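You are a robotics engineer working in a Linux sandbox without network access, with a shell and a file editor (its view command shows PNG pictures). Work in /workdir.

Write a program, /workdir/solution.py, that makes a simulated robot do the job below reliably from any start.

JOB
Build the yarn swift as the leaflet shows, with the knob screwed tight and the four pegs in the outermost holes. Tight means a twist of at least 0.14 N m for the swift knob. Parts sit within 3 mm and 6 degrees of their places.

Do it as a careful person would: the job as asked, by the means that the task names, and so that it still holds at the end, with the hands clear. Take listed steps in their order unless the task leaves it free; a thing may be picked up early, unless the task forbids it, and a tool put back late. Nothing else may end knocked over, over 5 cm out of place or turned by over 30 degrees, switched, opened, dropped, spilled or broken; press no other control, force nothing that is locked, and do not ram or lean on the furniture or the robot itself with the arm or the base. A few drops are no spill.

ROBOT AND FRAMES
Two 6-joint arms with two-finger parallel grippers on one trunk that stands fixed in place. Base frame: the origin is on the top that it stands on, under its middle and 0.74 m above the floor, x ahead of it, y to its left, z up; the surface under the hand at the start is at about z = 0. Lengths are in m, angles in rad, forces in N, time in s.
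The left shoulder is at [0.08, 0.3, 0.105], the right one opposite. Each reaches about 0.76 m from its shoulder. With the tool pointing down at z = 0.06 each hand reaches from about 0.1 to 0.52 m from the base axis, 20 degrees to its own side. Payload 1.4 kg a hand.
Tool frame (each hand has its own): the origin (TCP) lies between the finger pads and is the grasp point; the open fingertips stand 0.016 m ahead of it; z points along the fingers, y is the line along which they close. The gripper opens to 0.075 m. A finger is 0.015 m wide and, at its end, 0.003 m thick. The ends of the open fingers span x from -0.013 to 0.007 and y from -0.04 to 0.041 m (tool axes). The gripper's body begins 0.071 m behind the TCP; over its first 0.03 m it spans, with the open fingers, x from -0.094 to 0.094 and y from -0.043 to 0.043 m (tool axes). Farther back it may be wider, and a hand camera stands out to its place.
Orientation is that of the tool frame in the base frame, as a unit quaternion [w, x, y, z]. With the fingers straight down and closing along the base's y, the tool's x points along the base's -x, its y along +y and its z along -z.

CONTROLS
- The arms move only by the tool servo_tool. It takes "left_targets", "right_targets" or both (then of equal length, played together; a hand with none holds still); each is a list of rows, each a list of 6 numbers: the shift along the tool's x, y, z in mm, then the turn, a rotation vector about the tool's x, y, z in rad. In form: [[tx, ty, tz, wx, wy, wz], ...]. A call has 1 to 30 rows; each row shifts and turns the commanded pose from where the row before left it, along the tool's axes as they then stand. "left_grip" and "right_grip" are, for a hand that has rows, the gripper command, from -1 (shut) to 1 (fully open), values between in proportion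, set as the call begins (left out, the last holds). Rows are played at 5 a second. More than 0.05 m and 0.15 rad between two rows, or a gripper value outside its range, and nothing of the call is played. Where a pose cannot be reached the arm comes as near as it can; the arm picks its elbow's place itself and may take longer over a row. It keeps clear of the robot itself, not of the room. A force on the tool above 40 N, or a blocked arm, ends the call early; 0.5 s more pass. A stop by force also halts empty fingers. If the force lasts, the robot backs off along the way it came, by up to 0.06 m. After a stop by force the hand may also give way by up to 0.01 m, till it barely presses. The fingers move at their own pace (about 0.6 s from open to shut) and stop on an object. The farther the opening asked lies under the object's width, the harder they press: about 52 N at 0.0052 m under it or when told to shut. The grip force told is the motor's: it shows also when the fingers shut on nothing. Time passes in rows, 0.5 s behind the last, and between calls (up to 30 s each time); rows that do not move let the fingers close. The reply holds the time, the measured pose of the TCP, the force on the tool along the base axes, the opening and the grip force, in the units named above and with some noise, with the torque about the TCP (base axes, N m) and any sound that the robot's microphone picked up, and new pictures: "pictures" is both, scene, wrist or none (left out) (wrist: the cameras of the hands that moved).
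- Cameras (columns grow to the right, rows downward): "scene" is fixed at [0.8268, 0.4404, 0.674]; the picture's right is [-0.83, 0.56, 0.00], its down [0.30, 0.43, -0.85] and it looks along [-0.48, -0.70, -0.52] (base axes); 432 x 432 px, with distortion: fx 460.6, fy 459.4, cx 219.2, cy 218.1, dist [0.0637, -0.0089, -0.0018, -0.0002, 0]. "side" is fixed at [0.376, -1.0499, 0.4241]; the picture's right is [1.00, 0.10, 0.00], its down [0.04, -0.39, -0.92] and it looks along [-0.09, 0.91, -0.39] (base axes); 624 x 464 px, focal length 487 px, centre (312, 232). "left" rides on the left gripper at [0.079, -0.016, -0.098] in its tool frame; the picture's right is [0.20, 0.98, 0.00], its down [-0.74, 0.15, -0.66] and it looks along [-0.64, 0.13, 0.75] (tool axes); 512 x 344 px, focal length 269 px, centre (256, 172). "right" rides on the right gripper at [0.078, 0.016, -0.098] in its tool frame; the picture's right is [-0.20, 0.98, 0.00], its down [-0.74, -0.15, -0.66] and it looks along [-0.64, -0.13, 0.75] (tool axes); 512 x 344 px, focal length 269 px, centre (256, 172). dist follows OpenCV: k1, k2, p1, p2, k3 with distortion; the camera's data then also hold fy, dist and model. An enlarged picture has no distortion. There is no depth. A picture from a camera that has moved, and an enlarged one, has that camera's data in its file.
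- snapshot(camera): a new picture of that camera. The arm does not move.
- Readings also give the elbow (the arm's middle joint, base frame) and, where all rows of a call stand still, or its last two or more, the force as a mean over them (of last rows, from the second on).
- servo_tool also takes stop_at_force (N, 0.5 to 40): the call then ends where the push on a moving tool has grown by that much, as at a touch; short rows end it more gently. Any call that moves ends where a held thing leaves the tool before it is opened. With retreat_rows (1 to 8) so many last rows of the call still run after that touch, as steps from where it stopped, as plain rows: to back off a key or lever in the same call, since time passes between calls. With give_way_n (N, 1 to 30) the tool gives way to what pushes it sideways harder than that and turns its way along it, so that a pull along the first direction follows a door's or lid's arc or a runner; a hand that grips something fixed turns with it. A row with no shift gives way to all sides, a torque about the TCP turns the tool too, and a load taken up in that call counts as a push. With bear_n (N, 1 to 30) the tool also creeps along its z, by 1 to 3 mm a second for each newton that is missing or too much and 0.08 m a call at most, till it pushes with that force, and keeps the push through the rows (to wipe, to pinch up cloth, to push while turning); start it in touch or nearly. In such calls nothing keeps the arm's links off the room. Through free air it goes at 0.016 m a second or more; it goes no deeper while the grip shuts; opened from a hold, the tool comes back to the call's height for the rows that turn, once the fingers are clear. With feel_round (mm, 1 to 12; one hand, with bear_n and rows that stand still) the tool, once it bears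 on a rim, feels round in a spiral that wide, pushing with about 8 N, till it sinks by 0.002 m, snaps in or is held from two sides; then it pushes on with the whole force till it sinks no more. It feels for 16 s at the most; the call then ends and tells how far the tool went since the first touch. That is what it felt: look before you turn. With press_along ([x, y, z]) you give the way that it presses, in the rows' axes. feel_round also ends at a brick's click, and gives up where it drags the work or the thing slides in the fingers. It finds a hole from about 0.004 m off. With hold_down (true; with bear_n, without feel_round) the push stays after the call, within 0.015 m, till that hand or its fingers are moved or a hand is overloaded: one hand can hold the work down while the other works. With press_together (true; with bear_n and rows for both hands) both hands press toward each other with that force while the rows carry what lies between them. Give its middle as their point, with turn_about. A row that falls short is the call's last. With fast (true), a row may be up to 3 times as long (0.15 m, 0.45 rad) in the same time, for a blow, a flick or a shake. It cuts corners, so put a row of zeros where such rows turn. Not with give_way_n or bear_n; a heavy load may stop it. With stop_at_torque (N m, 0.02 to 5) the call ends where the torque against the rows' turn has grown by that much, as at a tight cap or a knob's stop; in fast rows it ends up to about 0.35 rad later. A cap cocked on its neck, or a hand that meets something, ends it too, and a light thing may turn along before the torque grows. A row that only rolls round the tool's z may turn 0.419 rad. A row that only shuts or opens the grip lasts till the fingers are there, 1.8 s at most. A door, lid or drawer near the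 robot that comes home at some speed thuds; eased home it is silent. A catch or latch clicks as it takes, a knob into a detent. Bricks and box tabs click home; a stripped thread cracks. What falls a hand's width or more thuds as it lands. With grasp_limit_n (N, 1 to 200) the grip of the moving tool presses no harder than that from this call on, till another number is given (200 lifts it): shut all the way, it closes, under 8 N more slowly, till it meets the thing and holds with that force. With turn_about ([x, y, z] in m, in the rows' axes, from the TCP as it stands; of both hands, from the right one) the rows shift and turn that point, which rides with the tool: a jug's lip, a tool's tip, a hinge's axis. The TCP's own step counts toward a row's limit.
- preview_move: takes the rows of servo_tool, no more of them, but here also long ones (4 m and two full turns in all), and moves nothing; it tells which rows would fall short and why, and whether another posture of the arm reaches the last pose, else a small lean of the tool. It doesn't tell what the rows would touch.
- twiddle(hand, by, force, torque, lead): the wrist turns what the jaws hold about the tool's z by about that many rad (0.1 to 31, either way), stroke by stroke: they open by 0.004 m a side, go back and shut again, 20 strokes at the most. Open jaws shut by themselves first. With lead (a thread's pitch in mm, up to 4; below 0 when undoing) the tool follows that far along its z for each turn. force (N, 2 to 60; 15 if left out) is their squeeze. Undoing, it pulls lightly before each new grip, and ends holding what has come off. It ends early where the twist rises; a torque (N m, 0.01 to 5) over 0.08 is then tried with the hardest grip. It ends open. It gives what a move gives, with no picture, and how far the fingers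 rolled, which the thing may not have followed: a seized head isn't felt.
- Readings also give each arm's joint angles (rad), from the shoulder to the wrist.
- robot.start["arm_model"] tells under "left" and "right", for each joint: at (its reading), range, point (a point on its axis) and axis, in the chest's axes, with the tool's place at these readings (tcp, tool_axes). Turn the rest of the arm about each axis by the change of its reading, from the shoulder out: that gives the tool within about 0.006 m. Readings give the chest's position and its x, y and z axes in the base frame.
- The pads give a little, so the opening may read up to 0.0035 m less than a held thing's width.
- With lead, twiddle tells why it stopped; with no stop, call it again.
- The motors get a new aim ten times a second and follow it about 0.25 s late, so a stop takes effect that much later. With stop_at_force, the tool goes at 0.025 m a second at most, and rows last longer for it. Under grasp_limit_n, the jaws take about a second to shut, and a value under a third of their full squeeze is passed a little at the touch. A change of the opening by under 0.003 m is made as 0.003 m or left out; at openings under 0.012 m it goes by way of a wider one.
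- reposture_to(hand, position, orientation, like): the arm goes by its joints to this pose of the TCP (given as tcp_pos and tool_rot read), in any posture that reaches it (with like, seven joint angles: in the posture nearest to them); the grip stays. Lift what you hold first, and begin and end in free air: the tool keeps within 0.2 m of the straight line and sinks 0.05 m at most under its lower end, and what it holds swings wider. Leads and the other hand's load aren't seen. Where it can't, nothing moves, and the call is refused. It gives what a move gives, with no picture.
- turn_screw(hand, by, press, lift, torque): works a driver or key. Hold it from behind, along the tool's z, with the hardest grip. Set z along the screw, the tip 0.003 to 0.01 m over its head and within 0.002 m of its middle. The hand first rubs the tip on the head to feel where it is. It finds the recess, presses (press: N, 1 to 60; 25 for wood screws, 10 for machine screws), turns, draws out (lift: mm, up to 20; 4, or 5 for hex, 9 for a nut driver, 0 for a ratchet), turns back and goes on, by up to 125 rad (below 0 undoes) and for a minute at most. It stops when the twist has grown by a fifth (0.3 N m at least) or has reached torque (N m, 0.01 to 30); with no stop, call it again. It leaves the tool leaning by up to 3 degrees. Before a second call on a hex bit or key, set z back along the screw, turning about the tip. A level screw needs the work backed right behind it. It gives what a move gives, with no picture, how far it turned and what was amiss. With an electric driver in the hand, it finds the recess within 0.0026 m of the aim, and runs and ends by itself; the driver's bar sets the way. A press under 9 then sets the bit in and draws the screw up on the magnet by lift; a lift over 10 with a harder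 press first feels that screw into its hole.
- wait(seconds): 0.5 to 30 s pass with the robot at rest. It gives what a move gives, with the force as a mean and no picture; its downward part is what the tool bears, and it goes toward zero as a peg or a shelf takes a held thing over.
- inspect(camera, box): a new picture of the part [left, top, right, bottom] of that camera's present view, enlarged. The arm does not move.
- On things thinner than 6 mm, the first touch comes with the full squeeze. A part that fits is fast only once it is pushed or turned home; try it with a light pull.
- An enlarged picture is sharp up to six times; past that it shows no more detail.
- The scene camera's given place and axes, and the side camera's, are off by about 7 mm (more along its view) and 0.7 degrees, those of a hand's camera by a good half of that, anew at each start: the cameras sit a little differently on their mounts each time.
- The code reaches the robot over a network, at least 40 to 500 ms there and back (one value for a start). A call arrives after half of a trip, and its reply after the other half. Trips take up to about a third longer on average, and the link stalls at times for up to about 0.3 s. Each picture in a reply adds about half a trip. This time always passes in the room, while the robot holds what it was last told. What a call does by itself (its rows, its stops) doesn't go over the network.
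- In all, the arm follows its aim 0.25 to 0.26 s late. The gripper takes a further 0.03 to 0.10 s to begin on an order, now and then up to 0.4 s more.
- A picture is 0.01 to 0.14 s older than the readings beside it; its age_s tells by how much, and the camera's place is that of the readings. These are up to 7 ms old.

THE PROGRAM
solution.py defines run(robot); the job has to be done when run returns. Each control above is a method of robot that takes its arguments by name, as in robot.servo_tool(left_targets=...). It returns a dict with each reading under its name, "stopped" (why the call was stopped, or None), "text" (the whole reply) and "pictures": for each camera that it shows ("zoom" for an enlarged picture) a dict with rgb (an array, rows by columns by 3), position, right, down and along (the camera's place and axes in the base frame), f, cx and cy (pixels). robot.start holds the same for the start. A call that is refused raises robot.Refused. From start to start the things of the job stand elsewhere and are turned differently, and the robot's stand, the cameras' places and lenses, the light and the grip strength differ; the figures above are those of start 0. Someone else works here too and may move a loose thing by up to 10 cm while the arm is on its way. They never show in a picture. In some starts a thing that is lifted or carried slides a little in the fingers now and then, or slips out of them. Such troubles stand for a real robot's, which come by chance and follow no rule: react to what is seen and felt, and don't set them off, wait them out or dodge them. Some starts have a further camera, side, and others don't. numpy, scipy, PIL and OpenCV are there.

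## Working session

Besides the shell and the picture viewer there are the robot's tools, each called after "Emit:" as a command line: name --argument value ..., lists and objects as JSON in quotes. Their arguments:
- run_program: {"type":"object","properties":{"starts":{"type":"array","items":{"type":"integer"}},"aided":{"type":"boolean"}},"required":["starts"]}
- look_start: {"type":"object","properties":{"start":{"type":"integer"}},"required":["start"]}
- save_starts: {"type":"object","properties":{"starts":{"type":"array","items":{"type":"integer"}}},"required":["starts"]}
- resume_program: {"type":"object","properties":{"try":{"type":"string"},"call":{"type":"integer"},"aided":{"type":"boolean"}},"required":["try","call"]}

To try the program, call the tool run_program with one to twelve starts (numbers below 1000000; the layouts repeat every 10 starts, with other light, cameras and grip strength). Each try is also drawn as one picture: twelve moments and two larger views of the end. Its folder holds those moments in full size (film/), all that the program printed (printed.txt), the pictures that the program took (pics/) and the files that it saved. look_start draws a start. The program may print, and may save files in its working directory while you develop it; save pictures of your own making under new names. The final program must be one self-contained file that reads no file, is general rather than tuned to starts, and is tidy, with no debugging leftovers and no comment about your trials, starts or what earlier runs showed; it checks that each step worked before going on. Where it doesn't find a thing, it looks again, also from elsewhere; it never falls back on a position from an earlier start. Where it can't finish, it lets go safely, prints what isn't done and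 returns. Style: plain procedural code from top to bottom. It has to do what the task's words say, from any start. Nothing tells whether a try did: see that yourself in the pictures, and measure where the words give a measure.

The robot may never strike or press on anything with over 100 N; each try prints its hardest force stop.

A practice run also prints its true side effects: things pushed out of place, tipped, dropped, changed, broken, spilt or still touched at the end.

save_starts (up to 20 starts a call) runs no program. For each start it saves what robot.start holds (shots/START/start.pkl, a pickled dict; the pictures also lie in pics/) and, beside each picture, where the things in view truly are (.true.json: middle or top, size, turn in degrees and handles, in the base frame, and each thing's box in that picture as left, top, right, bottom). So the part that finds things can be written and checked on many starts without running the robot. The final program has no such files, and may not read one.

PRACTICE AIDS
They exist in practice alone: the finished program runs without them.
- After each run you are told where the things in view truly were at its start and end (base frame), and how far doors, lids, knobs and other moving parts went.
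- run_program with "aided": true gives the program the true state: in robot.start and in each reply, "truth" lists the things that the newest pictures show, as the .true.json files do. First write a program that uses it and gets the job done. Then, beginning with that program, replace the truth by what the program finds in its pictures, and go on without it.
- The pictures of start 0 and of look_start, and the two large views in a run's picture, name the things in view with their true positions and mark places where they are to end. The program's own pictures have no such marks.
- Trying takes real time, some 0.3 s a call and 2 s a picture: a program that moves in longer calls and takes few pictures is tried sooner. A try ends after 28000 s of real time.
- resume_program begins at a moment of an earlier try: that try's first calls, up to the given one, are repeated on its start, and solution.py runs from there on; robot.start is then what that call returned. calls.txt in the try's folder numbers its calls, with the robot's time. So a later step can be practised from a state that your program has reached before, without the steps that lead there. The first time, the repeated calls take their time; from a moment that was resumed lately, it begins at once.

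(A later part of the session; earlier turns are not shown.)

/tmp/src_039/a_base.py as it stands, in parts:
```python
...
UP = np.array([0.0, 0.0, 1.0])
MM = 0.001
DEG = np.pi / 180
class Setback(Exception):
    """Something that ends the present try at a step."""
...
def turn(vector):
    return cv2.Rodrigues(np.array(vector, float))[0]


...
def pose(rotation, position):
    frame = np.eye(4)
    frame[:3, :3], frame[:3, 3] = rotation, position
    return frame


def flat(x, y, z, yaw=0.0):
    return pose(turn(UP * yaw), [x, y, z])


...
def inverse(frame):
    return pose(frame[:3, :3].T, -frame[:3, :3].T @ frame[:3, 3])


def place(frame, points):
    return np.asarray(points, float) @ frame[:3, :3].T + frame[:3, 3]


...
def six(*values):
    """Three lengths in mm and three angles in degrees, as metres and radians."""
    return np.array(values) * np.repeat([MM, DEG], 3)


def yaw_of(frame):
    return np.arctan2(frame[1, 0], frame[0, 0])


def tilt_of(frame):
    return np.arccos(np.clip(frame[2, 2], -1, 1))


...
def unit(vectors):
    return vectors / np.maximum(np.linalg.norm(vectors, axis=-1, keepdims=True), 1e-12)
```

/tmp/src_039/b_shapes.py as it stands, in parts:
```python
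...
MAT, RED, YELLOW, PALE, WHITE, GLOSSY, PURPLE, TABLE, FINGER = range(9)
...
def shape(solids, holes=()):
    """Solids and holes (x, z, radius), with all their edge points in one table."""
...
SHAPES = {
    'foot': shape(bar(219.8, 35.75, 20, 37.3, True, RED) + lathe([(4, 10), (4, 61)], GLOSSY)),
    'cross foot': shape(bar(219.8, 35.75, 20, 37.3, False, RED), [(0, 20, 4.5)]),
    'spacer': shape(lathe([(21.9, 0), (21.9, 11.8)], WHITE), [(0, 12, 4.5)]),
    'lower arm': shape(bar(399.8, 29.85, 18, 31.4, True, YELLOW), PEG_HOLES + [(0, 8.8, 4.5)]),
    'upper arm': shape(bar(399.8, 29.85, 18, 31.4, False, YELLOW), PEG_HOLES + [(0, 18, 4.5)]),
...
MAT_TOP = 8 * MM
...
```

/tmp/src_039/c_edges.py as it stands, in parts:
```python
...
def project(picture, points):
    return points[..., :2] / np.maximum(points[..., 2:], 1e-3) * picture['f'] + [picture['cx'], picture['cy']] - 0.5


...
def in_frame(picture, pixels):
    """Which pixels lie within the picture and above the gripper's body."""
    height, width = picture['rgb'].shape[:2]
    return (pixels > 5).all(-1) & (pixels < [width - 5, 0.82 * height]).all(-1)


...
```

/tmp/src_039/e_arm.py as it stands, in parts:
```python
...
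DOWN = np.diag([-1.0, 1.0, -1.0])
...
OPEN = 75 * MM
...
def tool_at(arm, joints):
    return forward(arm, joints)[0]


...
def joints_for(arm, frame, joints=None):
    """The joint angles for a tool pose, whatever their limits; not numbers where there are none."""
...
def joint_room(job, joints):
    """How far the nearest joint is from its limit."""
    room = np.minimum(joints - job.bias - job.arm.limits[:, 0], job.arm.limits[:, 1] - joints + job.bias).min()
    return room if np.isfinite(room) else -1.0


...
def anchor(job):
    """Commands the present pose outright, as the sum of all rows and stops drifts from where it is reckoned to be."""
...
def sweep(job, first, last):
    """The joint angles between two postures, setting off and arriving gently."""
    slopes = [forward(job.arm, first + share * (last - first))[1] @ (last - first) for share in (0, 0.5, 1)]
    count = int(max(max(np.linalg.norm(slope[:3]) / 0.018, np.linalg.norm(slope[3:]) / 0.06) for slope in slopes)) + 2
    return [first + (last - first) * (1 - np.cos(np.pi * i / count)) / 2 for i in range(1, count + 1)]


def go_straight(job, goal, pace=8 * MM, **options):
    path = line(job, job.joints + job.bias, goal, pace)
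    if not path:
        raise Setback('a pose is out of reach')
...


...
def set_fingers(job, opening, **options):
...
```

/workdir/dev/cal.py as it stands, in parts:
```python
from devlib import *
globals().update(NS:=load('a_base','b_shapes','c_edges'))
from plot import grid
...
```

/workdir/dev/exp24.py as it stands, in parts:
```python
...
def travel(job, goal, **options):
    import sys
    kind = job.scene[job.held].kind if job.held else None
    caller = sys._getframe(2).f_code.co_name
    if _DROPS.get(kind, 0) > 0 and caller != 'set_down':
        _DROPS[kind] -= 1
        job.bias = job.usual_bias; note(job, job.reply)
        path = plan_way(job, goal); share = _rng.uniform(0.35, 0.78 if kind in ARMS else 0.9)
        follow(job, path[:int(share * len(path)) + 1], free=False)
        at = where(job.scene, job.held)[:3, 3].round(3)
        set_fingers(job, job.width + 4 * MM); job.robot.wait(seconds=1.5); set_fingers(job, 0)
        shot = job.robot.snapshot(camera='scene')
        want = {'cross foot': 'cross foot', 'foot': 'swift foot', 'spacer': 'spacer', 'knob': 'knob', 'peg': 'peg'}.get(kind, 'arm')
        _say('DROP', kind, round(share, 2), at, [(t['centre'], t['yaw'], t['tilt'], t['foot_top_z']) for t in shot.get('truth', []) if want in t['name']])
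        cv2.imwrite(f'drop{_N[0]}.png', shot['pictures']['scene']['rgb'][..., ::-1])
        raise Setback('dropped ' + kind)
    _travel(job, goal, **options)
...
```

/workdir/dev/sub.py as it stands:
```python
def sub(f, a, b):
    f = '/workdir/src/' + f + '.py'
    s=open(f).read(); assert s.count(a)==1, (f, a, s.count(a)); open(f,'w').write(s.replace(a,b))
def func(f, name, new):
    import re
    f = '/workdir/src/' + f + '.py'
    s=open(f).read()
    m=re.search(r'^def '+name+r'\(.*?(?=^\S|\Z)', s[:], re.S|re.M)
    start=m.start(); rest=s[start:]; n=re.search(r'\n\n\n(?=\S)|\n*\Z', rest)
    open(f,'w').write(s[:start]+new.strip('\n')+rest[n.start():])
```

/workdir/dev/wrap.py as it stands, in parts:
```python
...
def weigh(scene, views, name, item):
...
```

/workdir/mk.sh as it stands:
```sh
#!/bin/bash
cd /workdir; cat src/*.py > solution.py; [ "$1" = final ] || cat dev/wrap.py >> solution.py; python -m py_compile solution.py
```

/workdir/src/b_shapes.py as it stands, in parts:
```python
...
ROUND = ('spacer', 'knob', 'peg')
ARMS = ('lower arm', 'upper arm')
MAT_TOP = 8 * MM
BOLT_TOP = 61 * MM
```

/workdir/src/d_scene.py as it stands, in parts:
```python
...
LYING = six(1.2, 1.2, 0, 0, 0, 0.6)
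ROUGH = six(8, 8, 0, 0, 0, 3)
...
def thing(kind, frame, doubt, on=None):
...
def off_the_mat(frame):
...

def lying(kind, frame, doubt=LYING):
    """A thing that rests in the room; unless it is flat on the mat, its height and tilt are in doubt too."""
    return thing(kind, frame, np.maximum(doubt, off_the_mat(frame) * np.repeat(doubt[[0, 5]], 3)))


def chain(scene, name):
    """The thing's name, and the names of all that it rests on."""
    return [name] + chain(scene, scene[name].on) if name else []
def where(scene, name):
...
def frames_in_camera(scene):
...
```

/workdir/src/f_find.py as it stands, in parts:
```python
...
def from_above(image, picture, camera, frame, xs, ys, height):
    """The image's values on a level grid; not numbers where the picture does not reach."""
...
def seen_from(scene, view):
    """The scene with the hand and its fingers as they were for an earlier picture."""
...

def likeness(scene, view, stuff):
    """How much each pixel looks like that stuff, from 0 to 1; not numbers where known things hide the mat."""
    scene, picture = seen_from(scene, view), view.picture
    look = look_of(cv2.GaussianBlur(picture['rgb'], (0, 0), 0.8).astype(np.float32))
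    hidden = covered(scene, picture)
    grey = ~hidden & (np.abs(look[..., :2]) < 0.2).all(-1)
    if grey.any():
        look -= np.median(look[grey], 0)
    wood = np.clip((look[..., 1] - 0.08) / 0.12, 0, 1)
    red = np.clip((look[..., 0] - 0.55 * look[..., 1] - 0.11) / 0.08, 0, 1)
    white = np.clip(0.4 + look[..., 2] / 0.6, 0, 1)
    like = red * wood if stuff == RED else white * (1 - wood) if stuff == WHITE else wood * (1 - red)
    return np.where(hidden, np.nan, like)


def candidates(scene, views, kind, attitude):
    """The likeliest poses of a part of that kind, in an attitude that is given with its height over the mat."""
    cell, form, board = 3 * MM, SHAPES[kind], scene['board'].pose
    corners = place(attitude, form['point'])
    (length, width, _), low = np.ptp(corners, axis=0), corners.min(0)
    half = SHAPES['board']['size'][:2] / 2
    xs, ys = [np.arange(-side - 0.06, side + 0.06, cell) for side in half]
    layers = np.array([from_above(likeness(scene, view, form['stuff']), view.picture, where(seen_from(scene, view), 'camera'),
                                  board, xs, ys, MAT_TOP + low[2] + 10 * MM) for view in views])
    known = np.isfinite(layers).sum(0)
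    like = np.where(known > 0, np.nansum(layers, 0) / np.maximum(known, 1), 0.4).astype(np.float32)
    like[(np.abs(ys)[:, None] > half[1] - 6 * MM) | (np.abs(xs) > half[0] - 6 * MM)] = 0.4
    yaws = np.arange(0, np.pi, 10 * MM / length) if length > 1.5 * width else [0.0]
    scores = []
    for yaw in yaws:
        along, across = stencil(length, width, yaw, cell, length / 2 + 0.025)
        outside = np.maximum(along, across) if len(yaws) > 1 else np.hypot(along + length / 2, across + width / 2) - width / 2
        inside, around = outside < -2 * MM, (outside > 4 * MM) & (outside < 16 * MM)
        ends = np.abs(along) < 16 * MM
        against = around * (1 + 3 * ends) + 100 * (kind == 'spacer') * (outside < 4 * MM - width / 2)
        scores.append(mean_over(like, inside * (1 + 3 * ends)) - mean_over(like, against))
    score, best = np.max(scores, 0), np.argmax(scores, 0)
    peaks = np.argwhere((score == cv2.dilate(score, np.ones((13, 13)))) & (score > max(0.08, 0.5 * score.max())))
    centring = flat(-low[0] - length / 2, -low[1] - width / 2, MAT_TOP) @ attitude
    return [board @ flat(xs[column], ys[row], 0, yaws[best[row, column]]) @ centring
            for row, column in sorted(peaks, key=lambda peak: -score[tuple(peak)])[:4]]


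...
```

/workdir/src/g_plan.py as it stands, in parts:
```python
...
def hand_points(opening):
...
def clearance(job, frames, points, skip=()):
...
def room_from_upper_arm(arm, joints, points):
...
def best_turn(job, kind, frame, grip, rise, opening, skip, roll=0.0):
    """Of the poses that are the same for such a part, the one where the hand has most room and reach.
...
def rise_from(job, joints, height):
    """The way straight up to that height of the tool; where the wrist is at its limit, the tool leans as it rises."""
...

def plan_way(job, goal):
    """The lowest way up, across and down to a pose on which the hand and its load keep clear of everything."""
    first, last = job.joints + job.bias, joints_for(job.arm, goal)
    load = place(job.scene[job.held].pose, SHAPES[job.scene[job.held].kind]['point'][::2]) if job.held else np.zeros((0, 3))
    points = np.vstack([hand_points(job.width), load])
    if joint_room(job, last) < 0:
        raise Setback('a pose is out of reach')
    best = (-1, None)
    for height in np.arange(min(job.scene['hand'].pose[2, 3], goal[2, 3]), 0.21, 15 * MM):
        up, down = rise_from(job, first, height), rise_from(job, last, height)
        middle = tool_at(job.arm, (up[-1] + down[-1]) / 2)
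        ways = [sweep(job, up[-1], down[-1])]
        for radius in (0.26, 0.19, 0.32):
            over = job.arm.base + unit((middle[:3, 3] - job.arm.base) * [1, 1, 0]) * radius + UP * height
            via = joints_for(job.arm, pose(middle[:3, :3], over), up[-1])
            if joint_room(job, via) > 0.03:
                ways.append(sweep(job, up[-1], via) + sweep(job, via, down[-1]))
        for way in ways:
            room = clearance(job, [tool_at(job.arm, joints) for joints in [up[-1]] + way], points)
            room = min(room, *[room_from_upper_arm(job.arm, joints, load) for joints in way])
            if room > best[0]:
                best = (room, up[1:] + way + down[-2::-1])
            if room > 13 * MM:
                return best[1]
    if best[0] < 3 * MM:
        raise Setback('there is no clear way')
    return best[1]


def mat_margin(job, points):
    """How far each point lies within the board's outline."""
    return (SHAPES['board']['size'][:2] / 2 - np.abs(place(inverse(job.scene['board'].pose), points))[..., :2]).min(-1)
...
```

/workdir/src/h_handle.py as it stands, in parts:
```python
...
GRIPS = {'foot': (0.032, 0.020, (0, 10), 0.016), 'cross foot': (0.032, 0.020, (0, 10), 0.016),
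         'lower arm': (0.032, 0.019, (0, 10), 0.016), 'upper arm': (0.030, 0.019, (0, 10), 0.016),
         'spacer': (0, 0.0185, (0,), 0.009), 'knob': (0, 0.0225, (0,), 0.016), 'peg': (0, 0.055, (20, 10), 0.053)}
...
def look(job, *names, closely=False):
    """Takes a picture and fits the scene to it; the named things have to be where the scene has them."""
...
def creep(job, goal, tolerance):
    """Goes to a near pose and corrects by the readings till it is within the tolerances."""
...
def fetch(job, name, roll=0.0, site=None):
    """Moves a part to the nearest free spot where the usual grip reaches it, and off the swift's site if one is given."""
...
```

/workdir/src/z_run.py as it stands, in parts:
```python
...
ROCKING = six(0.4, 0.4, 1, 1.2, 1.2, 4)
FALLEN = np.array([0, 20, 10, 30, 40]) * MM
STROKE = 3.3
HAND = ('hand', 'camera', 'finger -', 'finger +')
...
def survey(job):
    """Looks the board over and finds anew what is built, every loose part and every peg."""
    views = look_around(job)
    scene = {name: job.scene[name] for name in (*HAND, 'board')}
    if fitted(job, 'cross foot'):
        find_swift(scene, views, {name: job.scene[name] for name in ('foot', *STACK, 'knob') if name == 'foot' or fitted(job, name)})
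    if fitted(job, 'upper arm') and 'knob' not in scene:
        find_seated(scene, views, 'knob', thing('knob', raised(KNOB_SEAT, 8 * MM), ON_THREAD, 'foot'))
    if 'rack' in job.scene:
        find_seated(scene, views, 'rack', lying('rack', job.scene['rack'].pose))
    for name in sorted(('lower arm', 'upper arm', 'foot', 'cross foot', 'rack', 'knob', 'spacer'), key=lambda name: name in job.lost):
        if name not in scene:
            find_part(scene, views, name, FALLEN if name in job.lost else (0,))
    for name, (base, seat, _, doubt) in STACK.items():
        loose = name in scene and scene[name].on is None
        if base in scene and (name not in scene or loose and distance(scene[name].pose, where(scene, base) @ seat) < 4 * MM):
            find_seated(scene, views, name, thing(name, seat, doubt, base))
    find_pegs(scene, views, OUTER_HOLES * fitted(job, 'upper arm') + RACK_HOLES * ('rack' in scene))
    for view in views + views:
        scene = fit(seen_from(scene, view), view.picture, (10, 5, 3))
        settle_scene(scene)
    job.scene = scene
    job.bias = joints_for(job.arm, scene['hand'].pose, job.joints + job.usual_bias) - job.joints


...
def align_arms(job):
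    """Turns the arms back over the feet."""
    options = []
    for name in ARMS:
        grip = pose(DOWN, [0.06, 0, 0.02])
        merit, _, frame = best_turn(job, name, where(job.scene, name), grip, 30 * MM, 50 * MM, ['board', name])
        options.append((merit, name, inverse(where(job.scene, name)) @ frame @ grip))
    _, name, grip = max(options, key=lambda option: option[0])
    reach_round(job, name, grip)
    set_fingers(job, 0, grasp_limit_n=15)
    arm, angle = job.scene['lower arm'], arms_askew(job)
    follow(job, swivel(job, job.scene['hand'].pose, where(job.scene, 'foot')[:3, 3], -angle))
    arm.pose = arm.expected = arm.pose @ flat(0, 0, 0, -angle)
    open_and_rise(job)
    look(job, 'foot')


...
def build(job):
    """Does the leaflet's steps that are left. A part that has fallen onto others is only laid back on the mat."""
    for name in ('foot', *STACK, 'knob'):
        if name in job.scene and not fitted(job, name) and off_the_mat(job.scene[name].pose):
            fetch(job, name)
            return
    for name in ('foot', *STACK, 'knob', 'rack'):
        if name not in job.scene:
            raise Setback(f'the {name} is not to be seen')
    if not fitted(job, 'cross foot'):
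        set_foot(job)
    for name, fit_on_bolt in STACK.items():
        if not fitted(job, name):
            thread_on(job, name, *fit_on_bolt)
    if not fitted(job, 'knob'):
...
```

View /tmp/o.png

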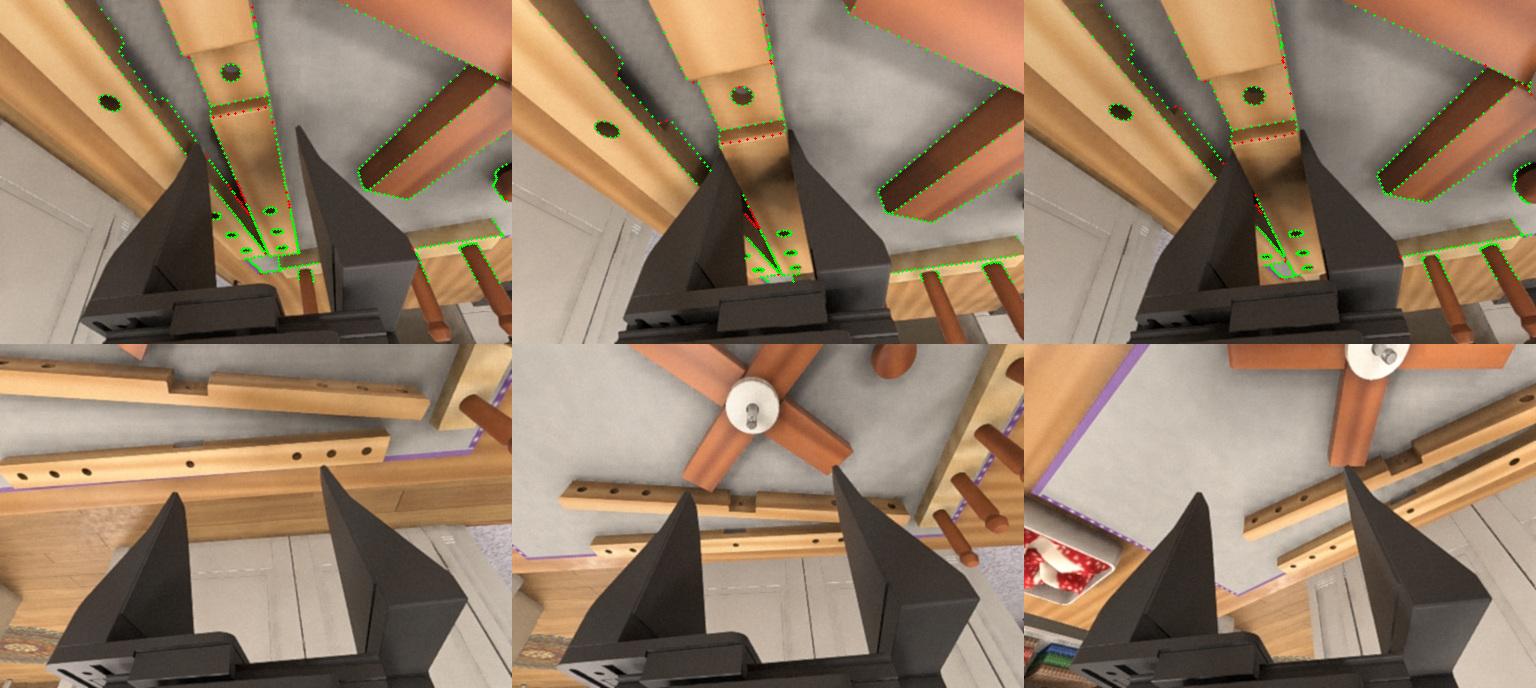

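```bash
cd /workdir && python - <<'E'
import sys; sys.path.insert(0,'dev')
from sub import *
func('d_scene','lying','''
def lying(kind, frame, doubt=LYING):
    """A thing that rests in the room; unless it is flat on the mat, its height and tilt are in doubt too."""
    size = SHAPES[kind]['size']
    loose = doubt[0] * np.r_[1, 1, 1, 2 / np.maximum(size[1::-1], size[2]), 0]
    return thing(kind, frame, np.maximum(doubt, loose * off_the_mat(frame)))
''')
func('f_find','covered','''
def covered(scene, picture, stuffs):
    """The pixels that known things of those stuffs, the fingers and the gripper's body take up."""
    height, width = picture['rgb'].shape[:2]
    mask, frames = np.zeros((height, width), np.uint8), frames_in_camera(scene)
    for name, item in scene.items():
        for body in SHAPES[item.kind]['solids'] if item.kind and SHAPES[item.kind]['stuff'] in (*stuffs, FINGER) else []:
            corners = place(frames[name], body['corners'])
            outline = np.clip(project(picture, corners[corners[:, 2] > 0.01]), -9999, 9999)
            if len(outline) > 2:
                cv2.fillConvexPoly(mask, cv2.convexHull(outline.astype(np.int32)), 1)
    pixels = np.stack(np.meshgrid(np.arange(width), np.arange(height)), -1)
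    return (cv2.dilate(mask, np.ones((7, 7))) > 0) | ~in_frame(picture, pixels)
''')
sub('f_find','''def likeness(scene, view, stuff):
    """How much each pixel looks like that stuff, from 0 to 1; not numbers where known things hide the mat."""''','''def likeness(scene, view, stuff, on_top):
    """How much each pixel looks like that stuff, from 0 to 1; not numbers where known things may hide or mimic it."""''')
sub('f_find',"hidden = covered(scene, picture)","hidden = covered(scene, picture, (stuff, PALE) if on_top else (RED, YELLOW, PALE, WHITE))")
sub('f_find',"""    layers = np.array([from_above(likeness(scene, view, form['stuff']), view.picture, where(seen_from(scene, view), 'camera'),
                                  board, xs, ys, MAT_TOP + low[2] + 10 * MM) for view in views])
""","""    layers = np.array([from_above(likeness(scene, view, form['stuff'], low[2] > 5 * MM), view.picture,
                                  where(seen_from(scene, view), 'camera'), board, xs, ys, MAT_TOP + low[2] + 10 * MM)
                       for view in views])
""")
func('f_find','find_part','''
def attitudes(name):
    """How a dropped part may lie, with its height over the mat: on the mat or on other parts, a bar also on its side."""
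    upright = [flat(0, 0, height * MM) for height in (0, 20, 10, 30, 40)]
    on_side = pose(turn([np.pi / 2, 0, 0]), UP * SHAPES[name]['size'][1] / 2)
    return upright + [flat(0, 0, height * MM, yaw) @ on_side for height in (0, 20) for yaw in (0, np.pi) if name in TWINS]


def find_part(scene, views, name, dropped):
    """Puts a loose part into the scene where the views show it best."""
    best, others = 0.6, dict(scene)
    for attitude in attitudes(name) if dropped else [np.eye(4)]:
        for frame in candidates(others, views, name, attitude):
            for _ in range(1 + off_the_mat(frame)):
                found = weigh(others, views, name, lying(name, frame, ROUGH))
                frame = found.things[name].pose
            share = found.share - 0.05 * off_the_mat(frame)
            if share > best and (name not in TWINS or found.gain > weigh(others, views, name, lying(TWINS[name], frame, ROUGH)).gain):
                best, scene[name] = share, lying(name, frame)
            if best > 0.8:
                return
''')
sub('b_shapes',"ARMS = ('lower arm', 'upper arm')\n","ARMS = ('lower arm', 'upper arm')\nTWINS = {'foot': 'cross foot', 'cross foot': 'foot', 'lower arm': 'upper arm', 'upper arm': 'lower arm'}\n")
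sub('z_run',"find_part(scene, views, name, FALLEN if name in job.lost else (0,))","find_part(scene, views, name, name in job.lost)")
sub('z_run',"FALLEN = np.array([0, 20, 10, 30, 40]) * MM\n","")
sub('z_run',"""            fetch(job, name)
            return
""","""            if name in TWINS and tilt_of(job.scene[name].pose) > 55 * DEG:
                tip_over(job, name)
            else:
                fetch(job, name)
            return
""")
sub('z_run',"A part that has fallen onto others is only laid back on the mat.","If a part has fallen askew, it only lays that back on the mat.")
func('h_handle','reach_round','''
def drawn_back(tool, length):
    """A tool pose moved upward in the plane between its jaws."""
    return pose(tool[:3, :3], tool[:3, 3] + length * unit(UP - tool[2, 1] * tool[:3, 1]))


def reach_round(job, name, grip, gap=20 * MM):
    """Brings the fingers round a part, open by that much more than its width."""
    kind = job.scene[name].kind
    set_fingers(job, SHAPES[kind]['size'][1] + gap, grasp_limit_n=200)
    anchor(job)
    travel(job, drawn_back(where(job.scene, name) @ grip, GRIPS[kind][3] + 18 * MM))
    look(job, name, closely=True)
    creep(job, drawn_back(where(job.scene, name) @ grip, GRIPS[kind][3] + 3 * MM), six(2, 2, 3, 1, 1, 1))
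    look(job, name, closely=True)
    creep(job, where(job.scene, name) @ grip, six(1, 1, 1.3, 0.7, 0.7, 0.7))


def tip_over(job, name):
    """Pushes a bar that lies on its side by its upper edge, with one of the open fingers, so that it falls upright."""
    lies = job.scene[name].pose
    edge = lies @ pose(turn([-np.pi / 2, 0, 0]), [0, SHAPES[name]['size'][1] / 2, 20 * MM])
    edge, grip = flat(*edge[:3, 3], yaw_of(edge)), pose(DOWN, [30 * MM, 0, 9 * MM])
    merit, _, frame = best_turn(job, name, edge @ flat(0, OPEN / 2 - 4 * MM, 0), grip, 30 * MM, OPEN, ['board', name])
    if merit < -0.1:
        raise Setback(f'the {name} cannot be reached')
    reach_round(job, name, inverse(lies) @ frame @ grip, OPEN)
    go_straight(job, flat(*edge[:3, 1] * 26 * MM) @ job.scene['hand'].pose, 3 * MM)
''')
func('g_plan','plan_way','''
def plan_way(job, goal):
    """A low way up, across and down to a pose on which the hand and its load keep clear of everything.

    The way across is direct or, at a cost, leads through a point at some radius from the arm's column."""
    first, last = job.joints + job.bias, joints_for(job.arm, goal)
    load = place(job.scene[job.held].pose, SHAPES[job.scene[job.held].kind]['point'][::2]) if job.held else np.zeros((0, 3))
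    points = np.vstack([hand_points(job.width), load])
    if joint_room(job, last) < 0:
        raise Setback('a pose is out of reach')
    heights, best = np.arange(min(job.scene['hand'].pose[2, 3], goal[2, 3]), 0.21, 15 * MM), (-1, None)
    for height, radius in sorted(product(heights, (0, 0.26, 0.19, 0.32)), key=lambda option: option[0] + 0.065 * (option[1] > 0)):
        up, down = rise_from(job, first, height), rise_from(job, last, height)
        way = sweep(job, up[-1], down[-1])
        if radius:
            middle = tool_at(job.arm, (up[-1] + down[-1]) / 2)
            over = job.arm.base + unit((middle[:3, 3] - job.arm.base) * [1, 1, 0]) * radius + UP * height
            via = joints_for(job.arm, pose(middle[:3, :3], over), up[-1])
            if joint_room(job, via) < 0.03:
                continue
            way = sweep(job, up[-1], via) + sweep(job, via, down[-1])
        room = clearance(job, [tool_at(job.arm, joints) for joints in [up[-1]] + way], points)
        room = min(room, *[room_from_upper_arm(job.arm, joints, load) for joints in way])
        if room > best[0]:
            best = (room, up[1:] + way + down[-2::-1])
        if room > 13 * MM:
            break
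    if best[0] < 3 * MM:
        raise Setback('there is no clear way')
    return best[1]
''')
E
./mk.sh; python dev/t44.py 041_start11 7 | cut -c1-200| tail -32
```

```text
   weigh upper arm as upper arm: 98% 2447 [ 403.  -334.2    8. ] -> [ 405.4 -335.4    8. ] -90.5 [0. 0.]
   weigh upper arm as lower arm: 83% 1813 [ 405.4 -335.4    8. ] -> [ 405.4 -335.5    8. ] -90.5 [0. 0.]
   weigh knob as knob: 92% 734 [ 186.6 -172.7    8. ] -> [ 185.5 -175.9    8. ] 90.1 [-0.  0.]
   weigh lower arm as lower arm: 39% -837 [ 334.  -316.4    8. ] -> [ 337.  -318.8    8. ] -99.0 [ 0. -0.]
   weigh lower arm as lower arm: 37% -886 [ 345.8 -250.3    8. ] -> [ 347.9 -249.2    8. ] -99.0 [ 0. -0.]
   weigh lower arm as lower arm: 29% -1266 [ 357.6 -166.3    8. ] -> [ 361.3 -165.4    8. ] -99.0 [0. 0.]
   weigh lower arm as lower arm: 53% 241 [ 322.  -316.4   28. ] -> [ 317.2 -318.2   31.4] -99.0 [  0.2 -27.6]
   weigh lower arm as lower arm: 50% -4 [ 317.2 -318.2   31.4] -> [ 316.  -320.    33.6] -98.6 [ -0.6 -24.7]
   weigh lower arm as lower arm: 54% 248 [ 345.6 -166.3   28. ] -> [ 347.1 -167.1   17.6] -98.6 [ -0.6 -30.9]
   weigh lower arm as lower arm: 47% -189 [ 347.1 -167.1   17.6] -> [ 356.  -167.4   19.1] -98.6 [ -0.9 -11.6]
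   weigh lower arm as lower arm: 70% 1230 [ 328.  -316.4   18. ] -> [ 320.7 -312.3   26.5] -98.9 [ -0.1 -34.6]
   weigh lower arm as lower arm: 49% -18 [ 320.7 -312.3   26.5] -> [ 317.4 -310.6   33.6] -98.6 [ -0.7 -24.8]
   weigh lower arm as lower arm: 47% -171 [ 351.6 -166.3   18. ] -> [ 358.6 -161.3   13.6] -98.8 [ -0.5 -12.2]
   weigh lower arm as lower arm: 47% -200 [ 358.6 -161.3   13.6] -> [ 359.  -158.9   13.6] -98.8 [ -0.4 -12.2]
   weigh lower arm as lower arm: 48% -115 [ 313.  -322.4   38. ] -> [ 314.7 -322.9   35.4] -98.3 [ -1.4 -25. ]
   weigh lower arm as lower arm: 42% -585 [ 314.7 -322.9   35.4] -> [ 314.9 -323.7   34.7] -98.1 [ -1.9 -24.8]
   weigh lower arm as lower arm: 39% -716 [ 339.6 -163.4   38. ] -> [ 338.5 -170.1   35.8] -98.9 [  0.2 -21.7]
   weigh lower arm as lower arm: 35% -1023 [ 338.5 -170.1   35.8] -> [ 337.4 -171.6   37.6] -99.1 [  0.6 -24.6]
   weigh lower arm as lower arm: 34% -550 [ 412.5 -535.2   38. ] -> [ 419.3 -535.5   43.4] 90.3 [0.1 6.8]
   weigh lower arm as lower arm: 34% -538 [ 419.3 -535.5   43.4] -> [ 418.7 -536.8   44.3] 90.2 [-0.   6.2]
   weigh lower arm as lower arm: 67% 1013 [ 304.  -325.4   48. ] -> [ 312.4 -322.9   34.8] -97.7 [ -1.5 -23.9]
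   weigh lower arm as lower arm: 47% -181 [ 312.4 -322.9   34.8] -> [ 314.6 -323.9   35.4] -98.1 [ -1.8 -24.8]
   weigh lower arm as lower arm: 66% 962 [ 309.9 -286.4   48. ] -> [ 316.8 -291.3   35.5] -97.5 [ -1.7 -23.8]
   weigh lower arm as lower arm: 49% -47 [ 316.8 -291.3   35.5] -> [ 319.8 -294.    34.1] -98.6 [ -0.7 -24.8]
   weigh lower arm as lower arm: 49% -31 [ 321.8 -232.4   48. ] -> [ 330.4 -228.    33.4] -99.2 [  0.5 -25.4]
   weigh lower arm as lower arm: 52% 130 [ 330.4 -228.    33.4] -> [ 337.3 -225.8   18.5] -98.9 [  0.  -23.8]
   weigh lower arm as lower arm: 21% -1742 [ 333.6 -163.4   48. ] -> [ 336.7 -166.7   46.2] -102.2 [-0.8  0.4]
   weigh lower arm as lower arm: 30% -1333 [ 336.7 -166.7   46.2] -> [ 333.1 -168.7   49.3] -100.1 [  2.9 -17.7]
   weigh lower arm as lower arm: 97% 3544 [ 339.9 -323.4   22.9] -> [ 340.2 -316.9   23.4] -98.9 [ 0.  57.3]
   weigh lower arm as lower arm: 97% 3544 [ 340.2 -316.9   23.4] -> [ 340.2 -316.9   23.3] -98.9 [ 0.  57.3]
   weigh lower arm as upper arm: 87% 2685 [ 340.2 -316.9   23.3] -> [ 340.2 -316.8   23.4] -98.9 [ 0.  57.3]
27 s [('board', None), ('foot', None), ('cross foot', 'foot'), ('spacer', 'foot'), ('rack', None), ('upper arm', None), ('knob', None), ('lower arm', None), ('peg 1', 'rack'), ('peg 2', 'rack'), ('peg
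```

```bash
cd /workdir && for r in 6 7 8 9 10 11; do echo == $r; python dev/t44.py 041_start$r 1 | grep "spacer\| s " | cut -c1-130 | sed 's/weigh spacer as spacer//' | awk '{ if ($1+0>=50 || $2=="s") print }' | tail -5; done
```

```text
== 6
26 s [('board', None), ('foot', None), ('cross foot', 'foot'), ('rack', None), ('lower arm', None), ('upper arm', None), ('knob', 
== 7
11 s [('board', None), ('foot', None), ('cross foot', 'foot'), ('rack', None), ('lower arm', None), ('upper arm', None), ('knob', 
== 8
11 s [('board', None), ('foot', None), ('cross foot', 'foot'), ('rack', None), ('lower arm', None), ('upper arm', None), ('knob', 
== 9
10 s [('board', None), ('foot', None), ('cross foot', 'foot'), ('rack', None), ('lower arm', None), ('upper arm', None), ('knob', 
== 10
10 s [('board', None), ('foot', None), ('cross foot', 'foot'), ('rack', None), ('lower arm', None), ('upper arm', None), ('knob', 
== 11
12 s [('board', None), ('foot', None), ('cross foot', 'foot'), ('rack', None), ('lower arm', None), ('upper arm', None), ('knob', 
```

```bash
cd /workdir && ls && ls dev && wc -l src/* && cat mk.sh && cat dev/t44.py && cat dev/exp24.py
```

```text
__pycache__
dev
kin.py
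lg.sh
mk.sh
mm.py
mont.py
pics
runs
shots
show.py
solution.py
src
start0
b_shapes_param.py
ba.pkl
ba.py
ba2.py
cal.py
calf.py
devlib.py
e1.py
e2.py
e3.py
e4.py
exp1.py
exp2.py
exp20.py
exp21.py
exp22.py
exp23.py
exp24.py
exp3.py
jt.py
kf.py
kf2.py
kf3.py
off.pkl
ov.py
plot.py
restore.py
slides.py
sm.py
sub.py
surv.pkl
t1.py
t10.py
t11.py
t12.py
t13.py
t14.py
t15.py
t16.py
t17.py
t18.py
t19.py
t2.py
t20.py
t21.py
t22.py
t3.py
t30.py
t31.py
t32.py
t33.py
t34.py
t35.py
t36.py
t37.py
t38.py
t39.py
t4.py
t40.py
t41.py
t42.py
t43.py
t44.py
t5.py
t6.py
t7.py
t8.py
t9.py
tr.py
views.pkl
wrap.py
xlib.py
   92 src/a_base.py
  100 src/b_shapes.py
  150 src/c_edges.py
  164 src/d_scene.py
  203 src/e_arm.py
  231 src/f_find.py
  166 src/g_plan.py
  278 src/h_handle.py
  364 src/z_run.py
 1748 total
#!/bin/bash
cd /workdir; cat src/*.py > solution.py; [ "$1" = final ] || cat dev/wrap.py >> solution.py; python -m py_compile solution.py
"""offline survey: run, survey number, lost names"""
import sys, pickle, time; sys.path.insert(0,'/workdir/dev')
from ov import *
np.set_printoptions(precision=1,suppress=True,linewidth=200)
g=survey.__globals__
_w=weigh
def w(scene,views,name,item):
    out=_w(scene,views,name,item); p=out.things[name].pose
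    if VERB and not name.startswith('peg'): print(f'   weigh {name} as {item.kind}: {out.share*100:.0f}% {out.gain:.0f}',item.pose[:3,3]*1000,'->',p[:3,3]*1000,round(yaw_of(p)/DEG,1),p[2,:2]/DEG)
    return out
g['weigh']=w; VERB=True
def resurvey(run,k,lost=None):
    st,LOG,calls=pickle.load(open(f'runs/{run}/log.pkl','rb')); S=pickle.load(open(f'runs/{run}/surv.pkl','rb'))[k]
    L=[L for L in LOG if L['call']<=S['call']]; L=L[-1] if L else LOG[0]
    job=SimpleNamespace(arm=arm_of(st,'right'),scene=S['scene'],**L['extra']); job.joints=S['views'][-1].joints; job.held=None
    job.usual_bias=joints_for(job.arm,S['views'][-1].hand['hand'].pose,job.joints)-job.joints
    job.lost=set(lost) if lost else S['lost']
    g['look_around']=lambda job:S['views']
    t=time.time(); survey(job); print(round(time.time()-t),'s',[(n,i.on) for n,i in job.scene.items() if n not in HAND])
    return job,S
if __name__=='__main__':
    job,S=resurvey(sys.argv[1],int(sys.argv[2]),sys.argv[3:])
    ims=[overlay(dict(picture=v.picture,scene=fit(seen_from(job.scene,v),v.picture,(10,5,3))),1) for v in S['views']]
    cv2.imwrite('/tmp/o.png',np.vstack([np.hstack([ims[i] for i in r]) for r in ((1,2,4),(5,6,7))]))

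# ---- experiment: drop parts on the way
import os as _os
_rng = np.random.default_rng(int.from_bytes(_os.urandom(4), 'little'))
_DROPS = {'spacer': 1, 'lower arm': 1, 'upper arm': 2, 'knob': 2}
_travel = travel
def travel(job, goal, **options):
    import sys
    kind = job.scene[job.held].kind if job.held else None
    caller = sys._getframe(2).f_code.co_name
    if _DROPS.get(kind, 0) > 0 and caller != 'set_down':
        _DROPS[kind] -= 1
        job.bias = job.usual_bias; note(job, job.reply)
        path = plan_way(job, goal); share = _rng.uniform(0.35, 0.78 if kind in ARMS else 0.9)
        follow(job, path[:int(share * len(path)) + 1], free=False)
        at = where(job.scene, job.held)[:3, 3].round(3)
        set_fingers(job, job.width + 4 * MM); job.robot.wait(seconds=1.5); set_fingers(job, 0)
        shot = job.robot.snapshot(camera='scene')
        want = {'cross foot': 'cross foot', 'foot': 'swift foot', 'spacer': 'spacer', 'knob': 'knob', 'peg': 'peg'}.get(kind, 'arm')
        _say('DROP', kind, round(share, 2), at, [(t['centre'], t['yaw'], t['tilt'], t['foot_top_z']) for t in shot.get('truth', []) if want in t['name']])
        cv2.imwrite(f'drop{_N[0]}.png', shot['pictures']['scene']['rgb'][..., ::-1])
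        raise Setback('dropped ' + kind)
    _travel(job, goal, **options)
def comes_along(job): raise SystemError('end of experiment')
```

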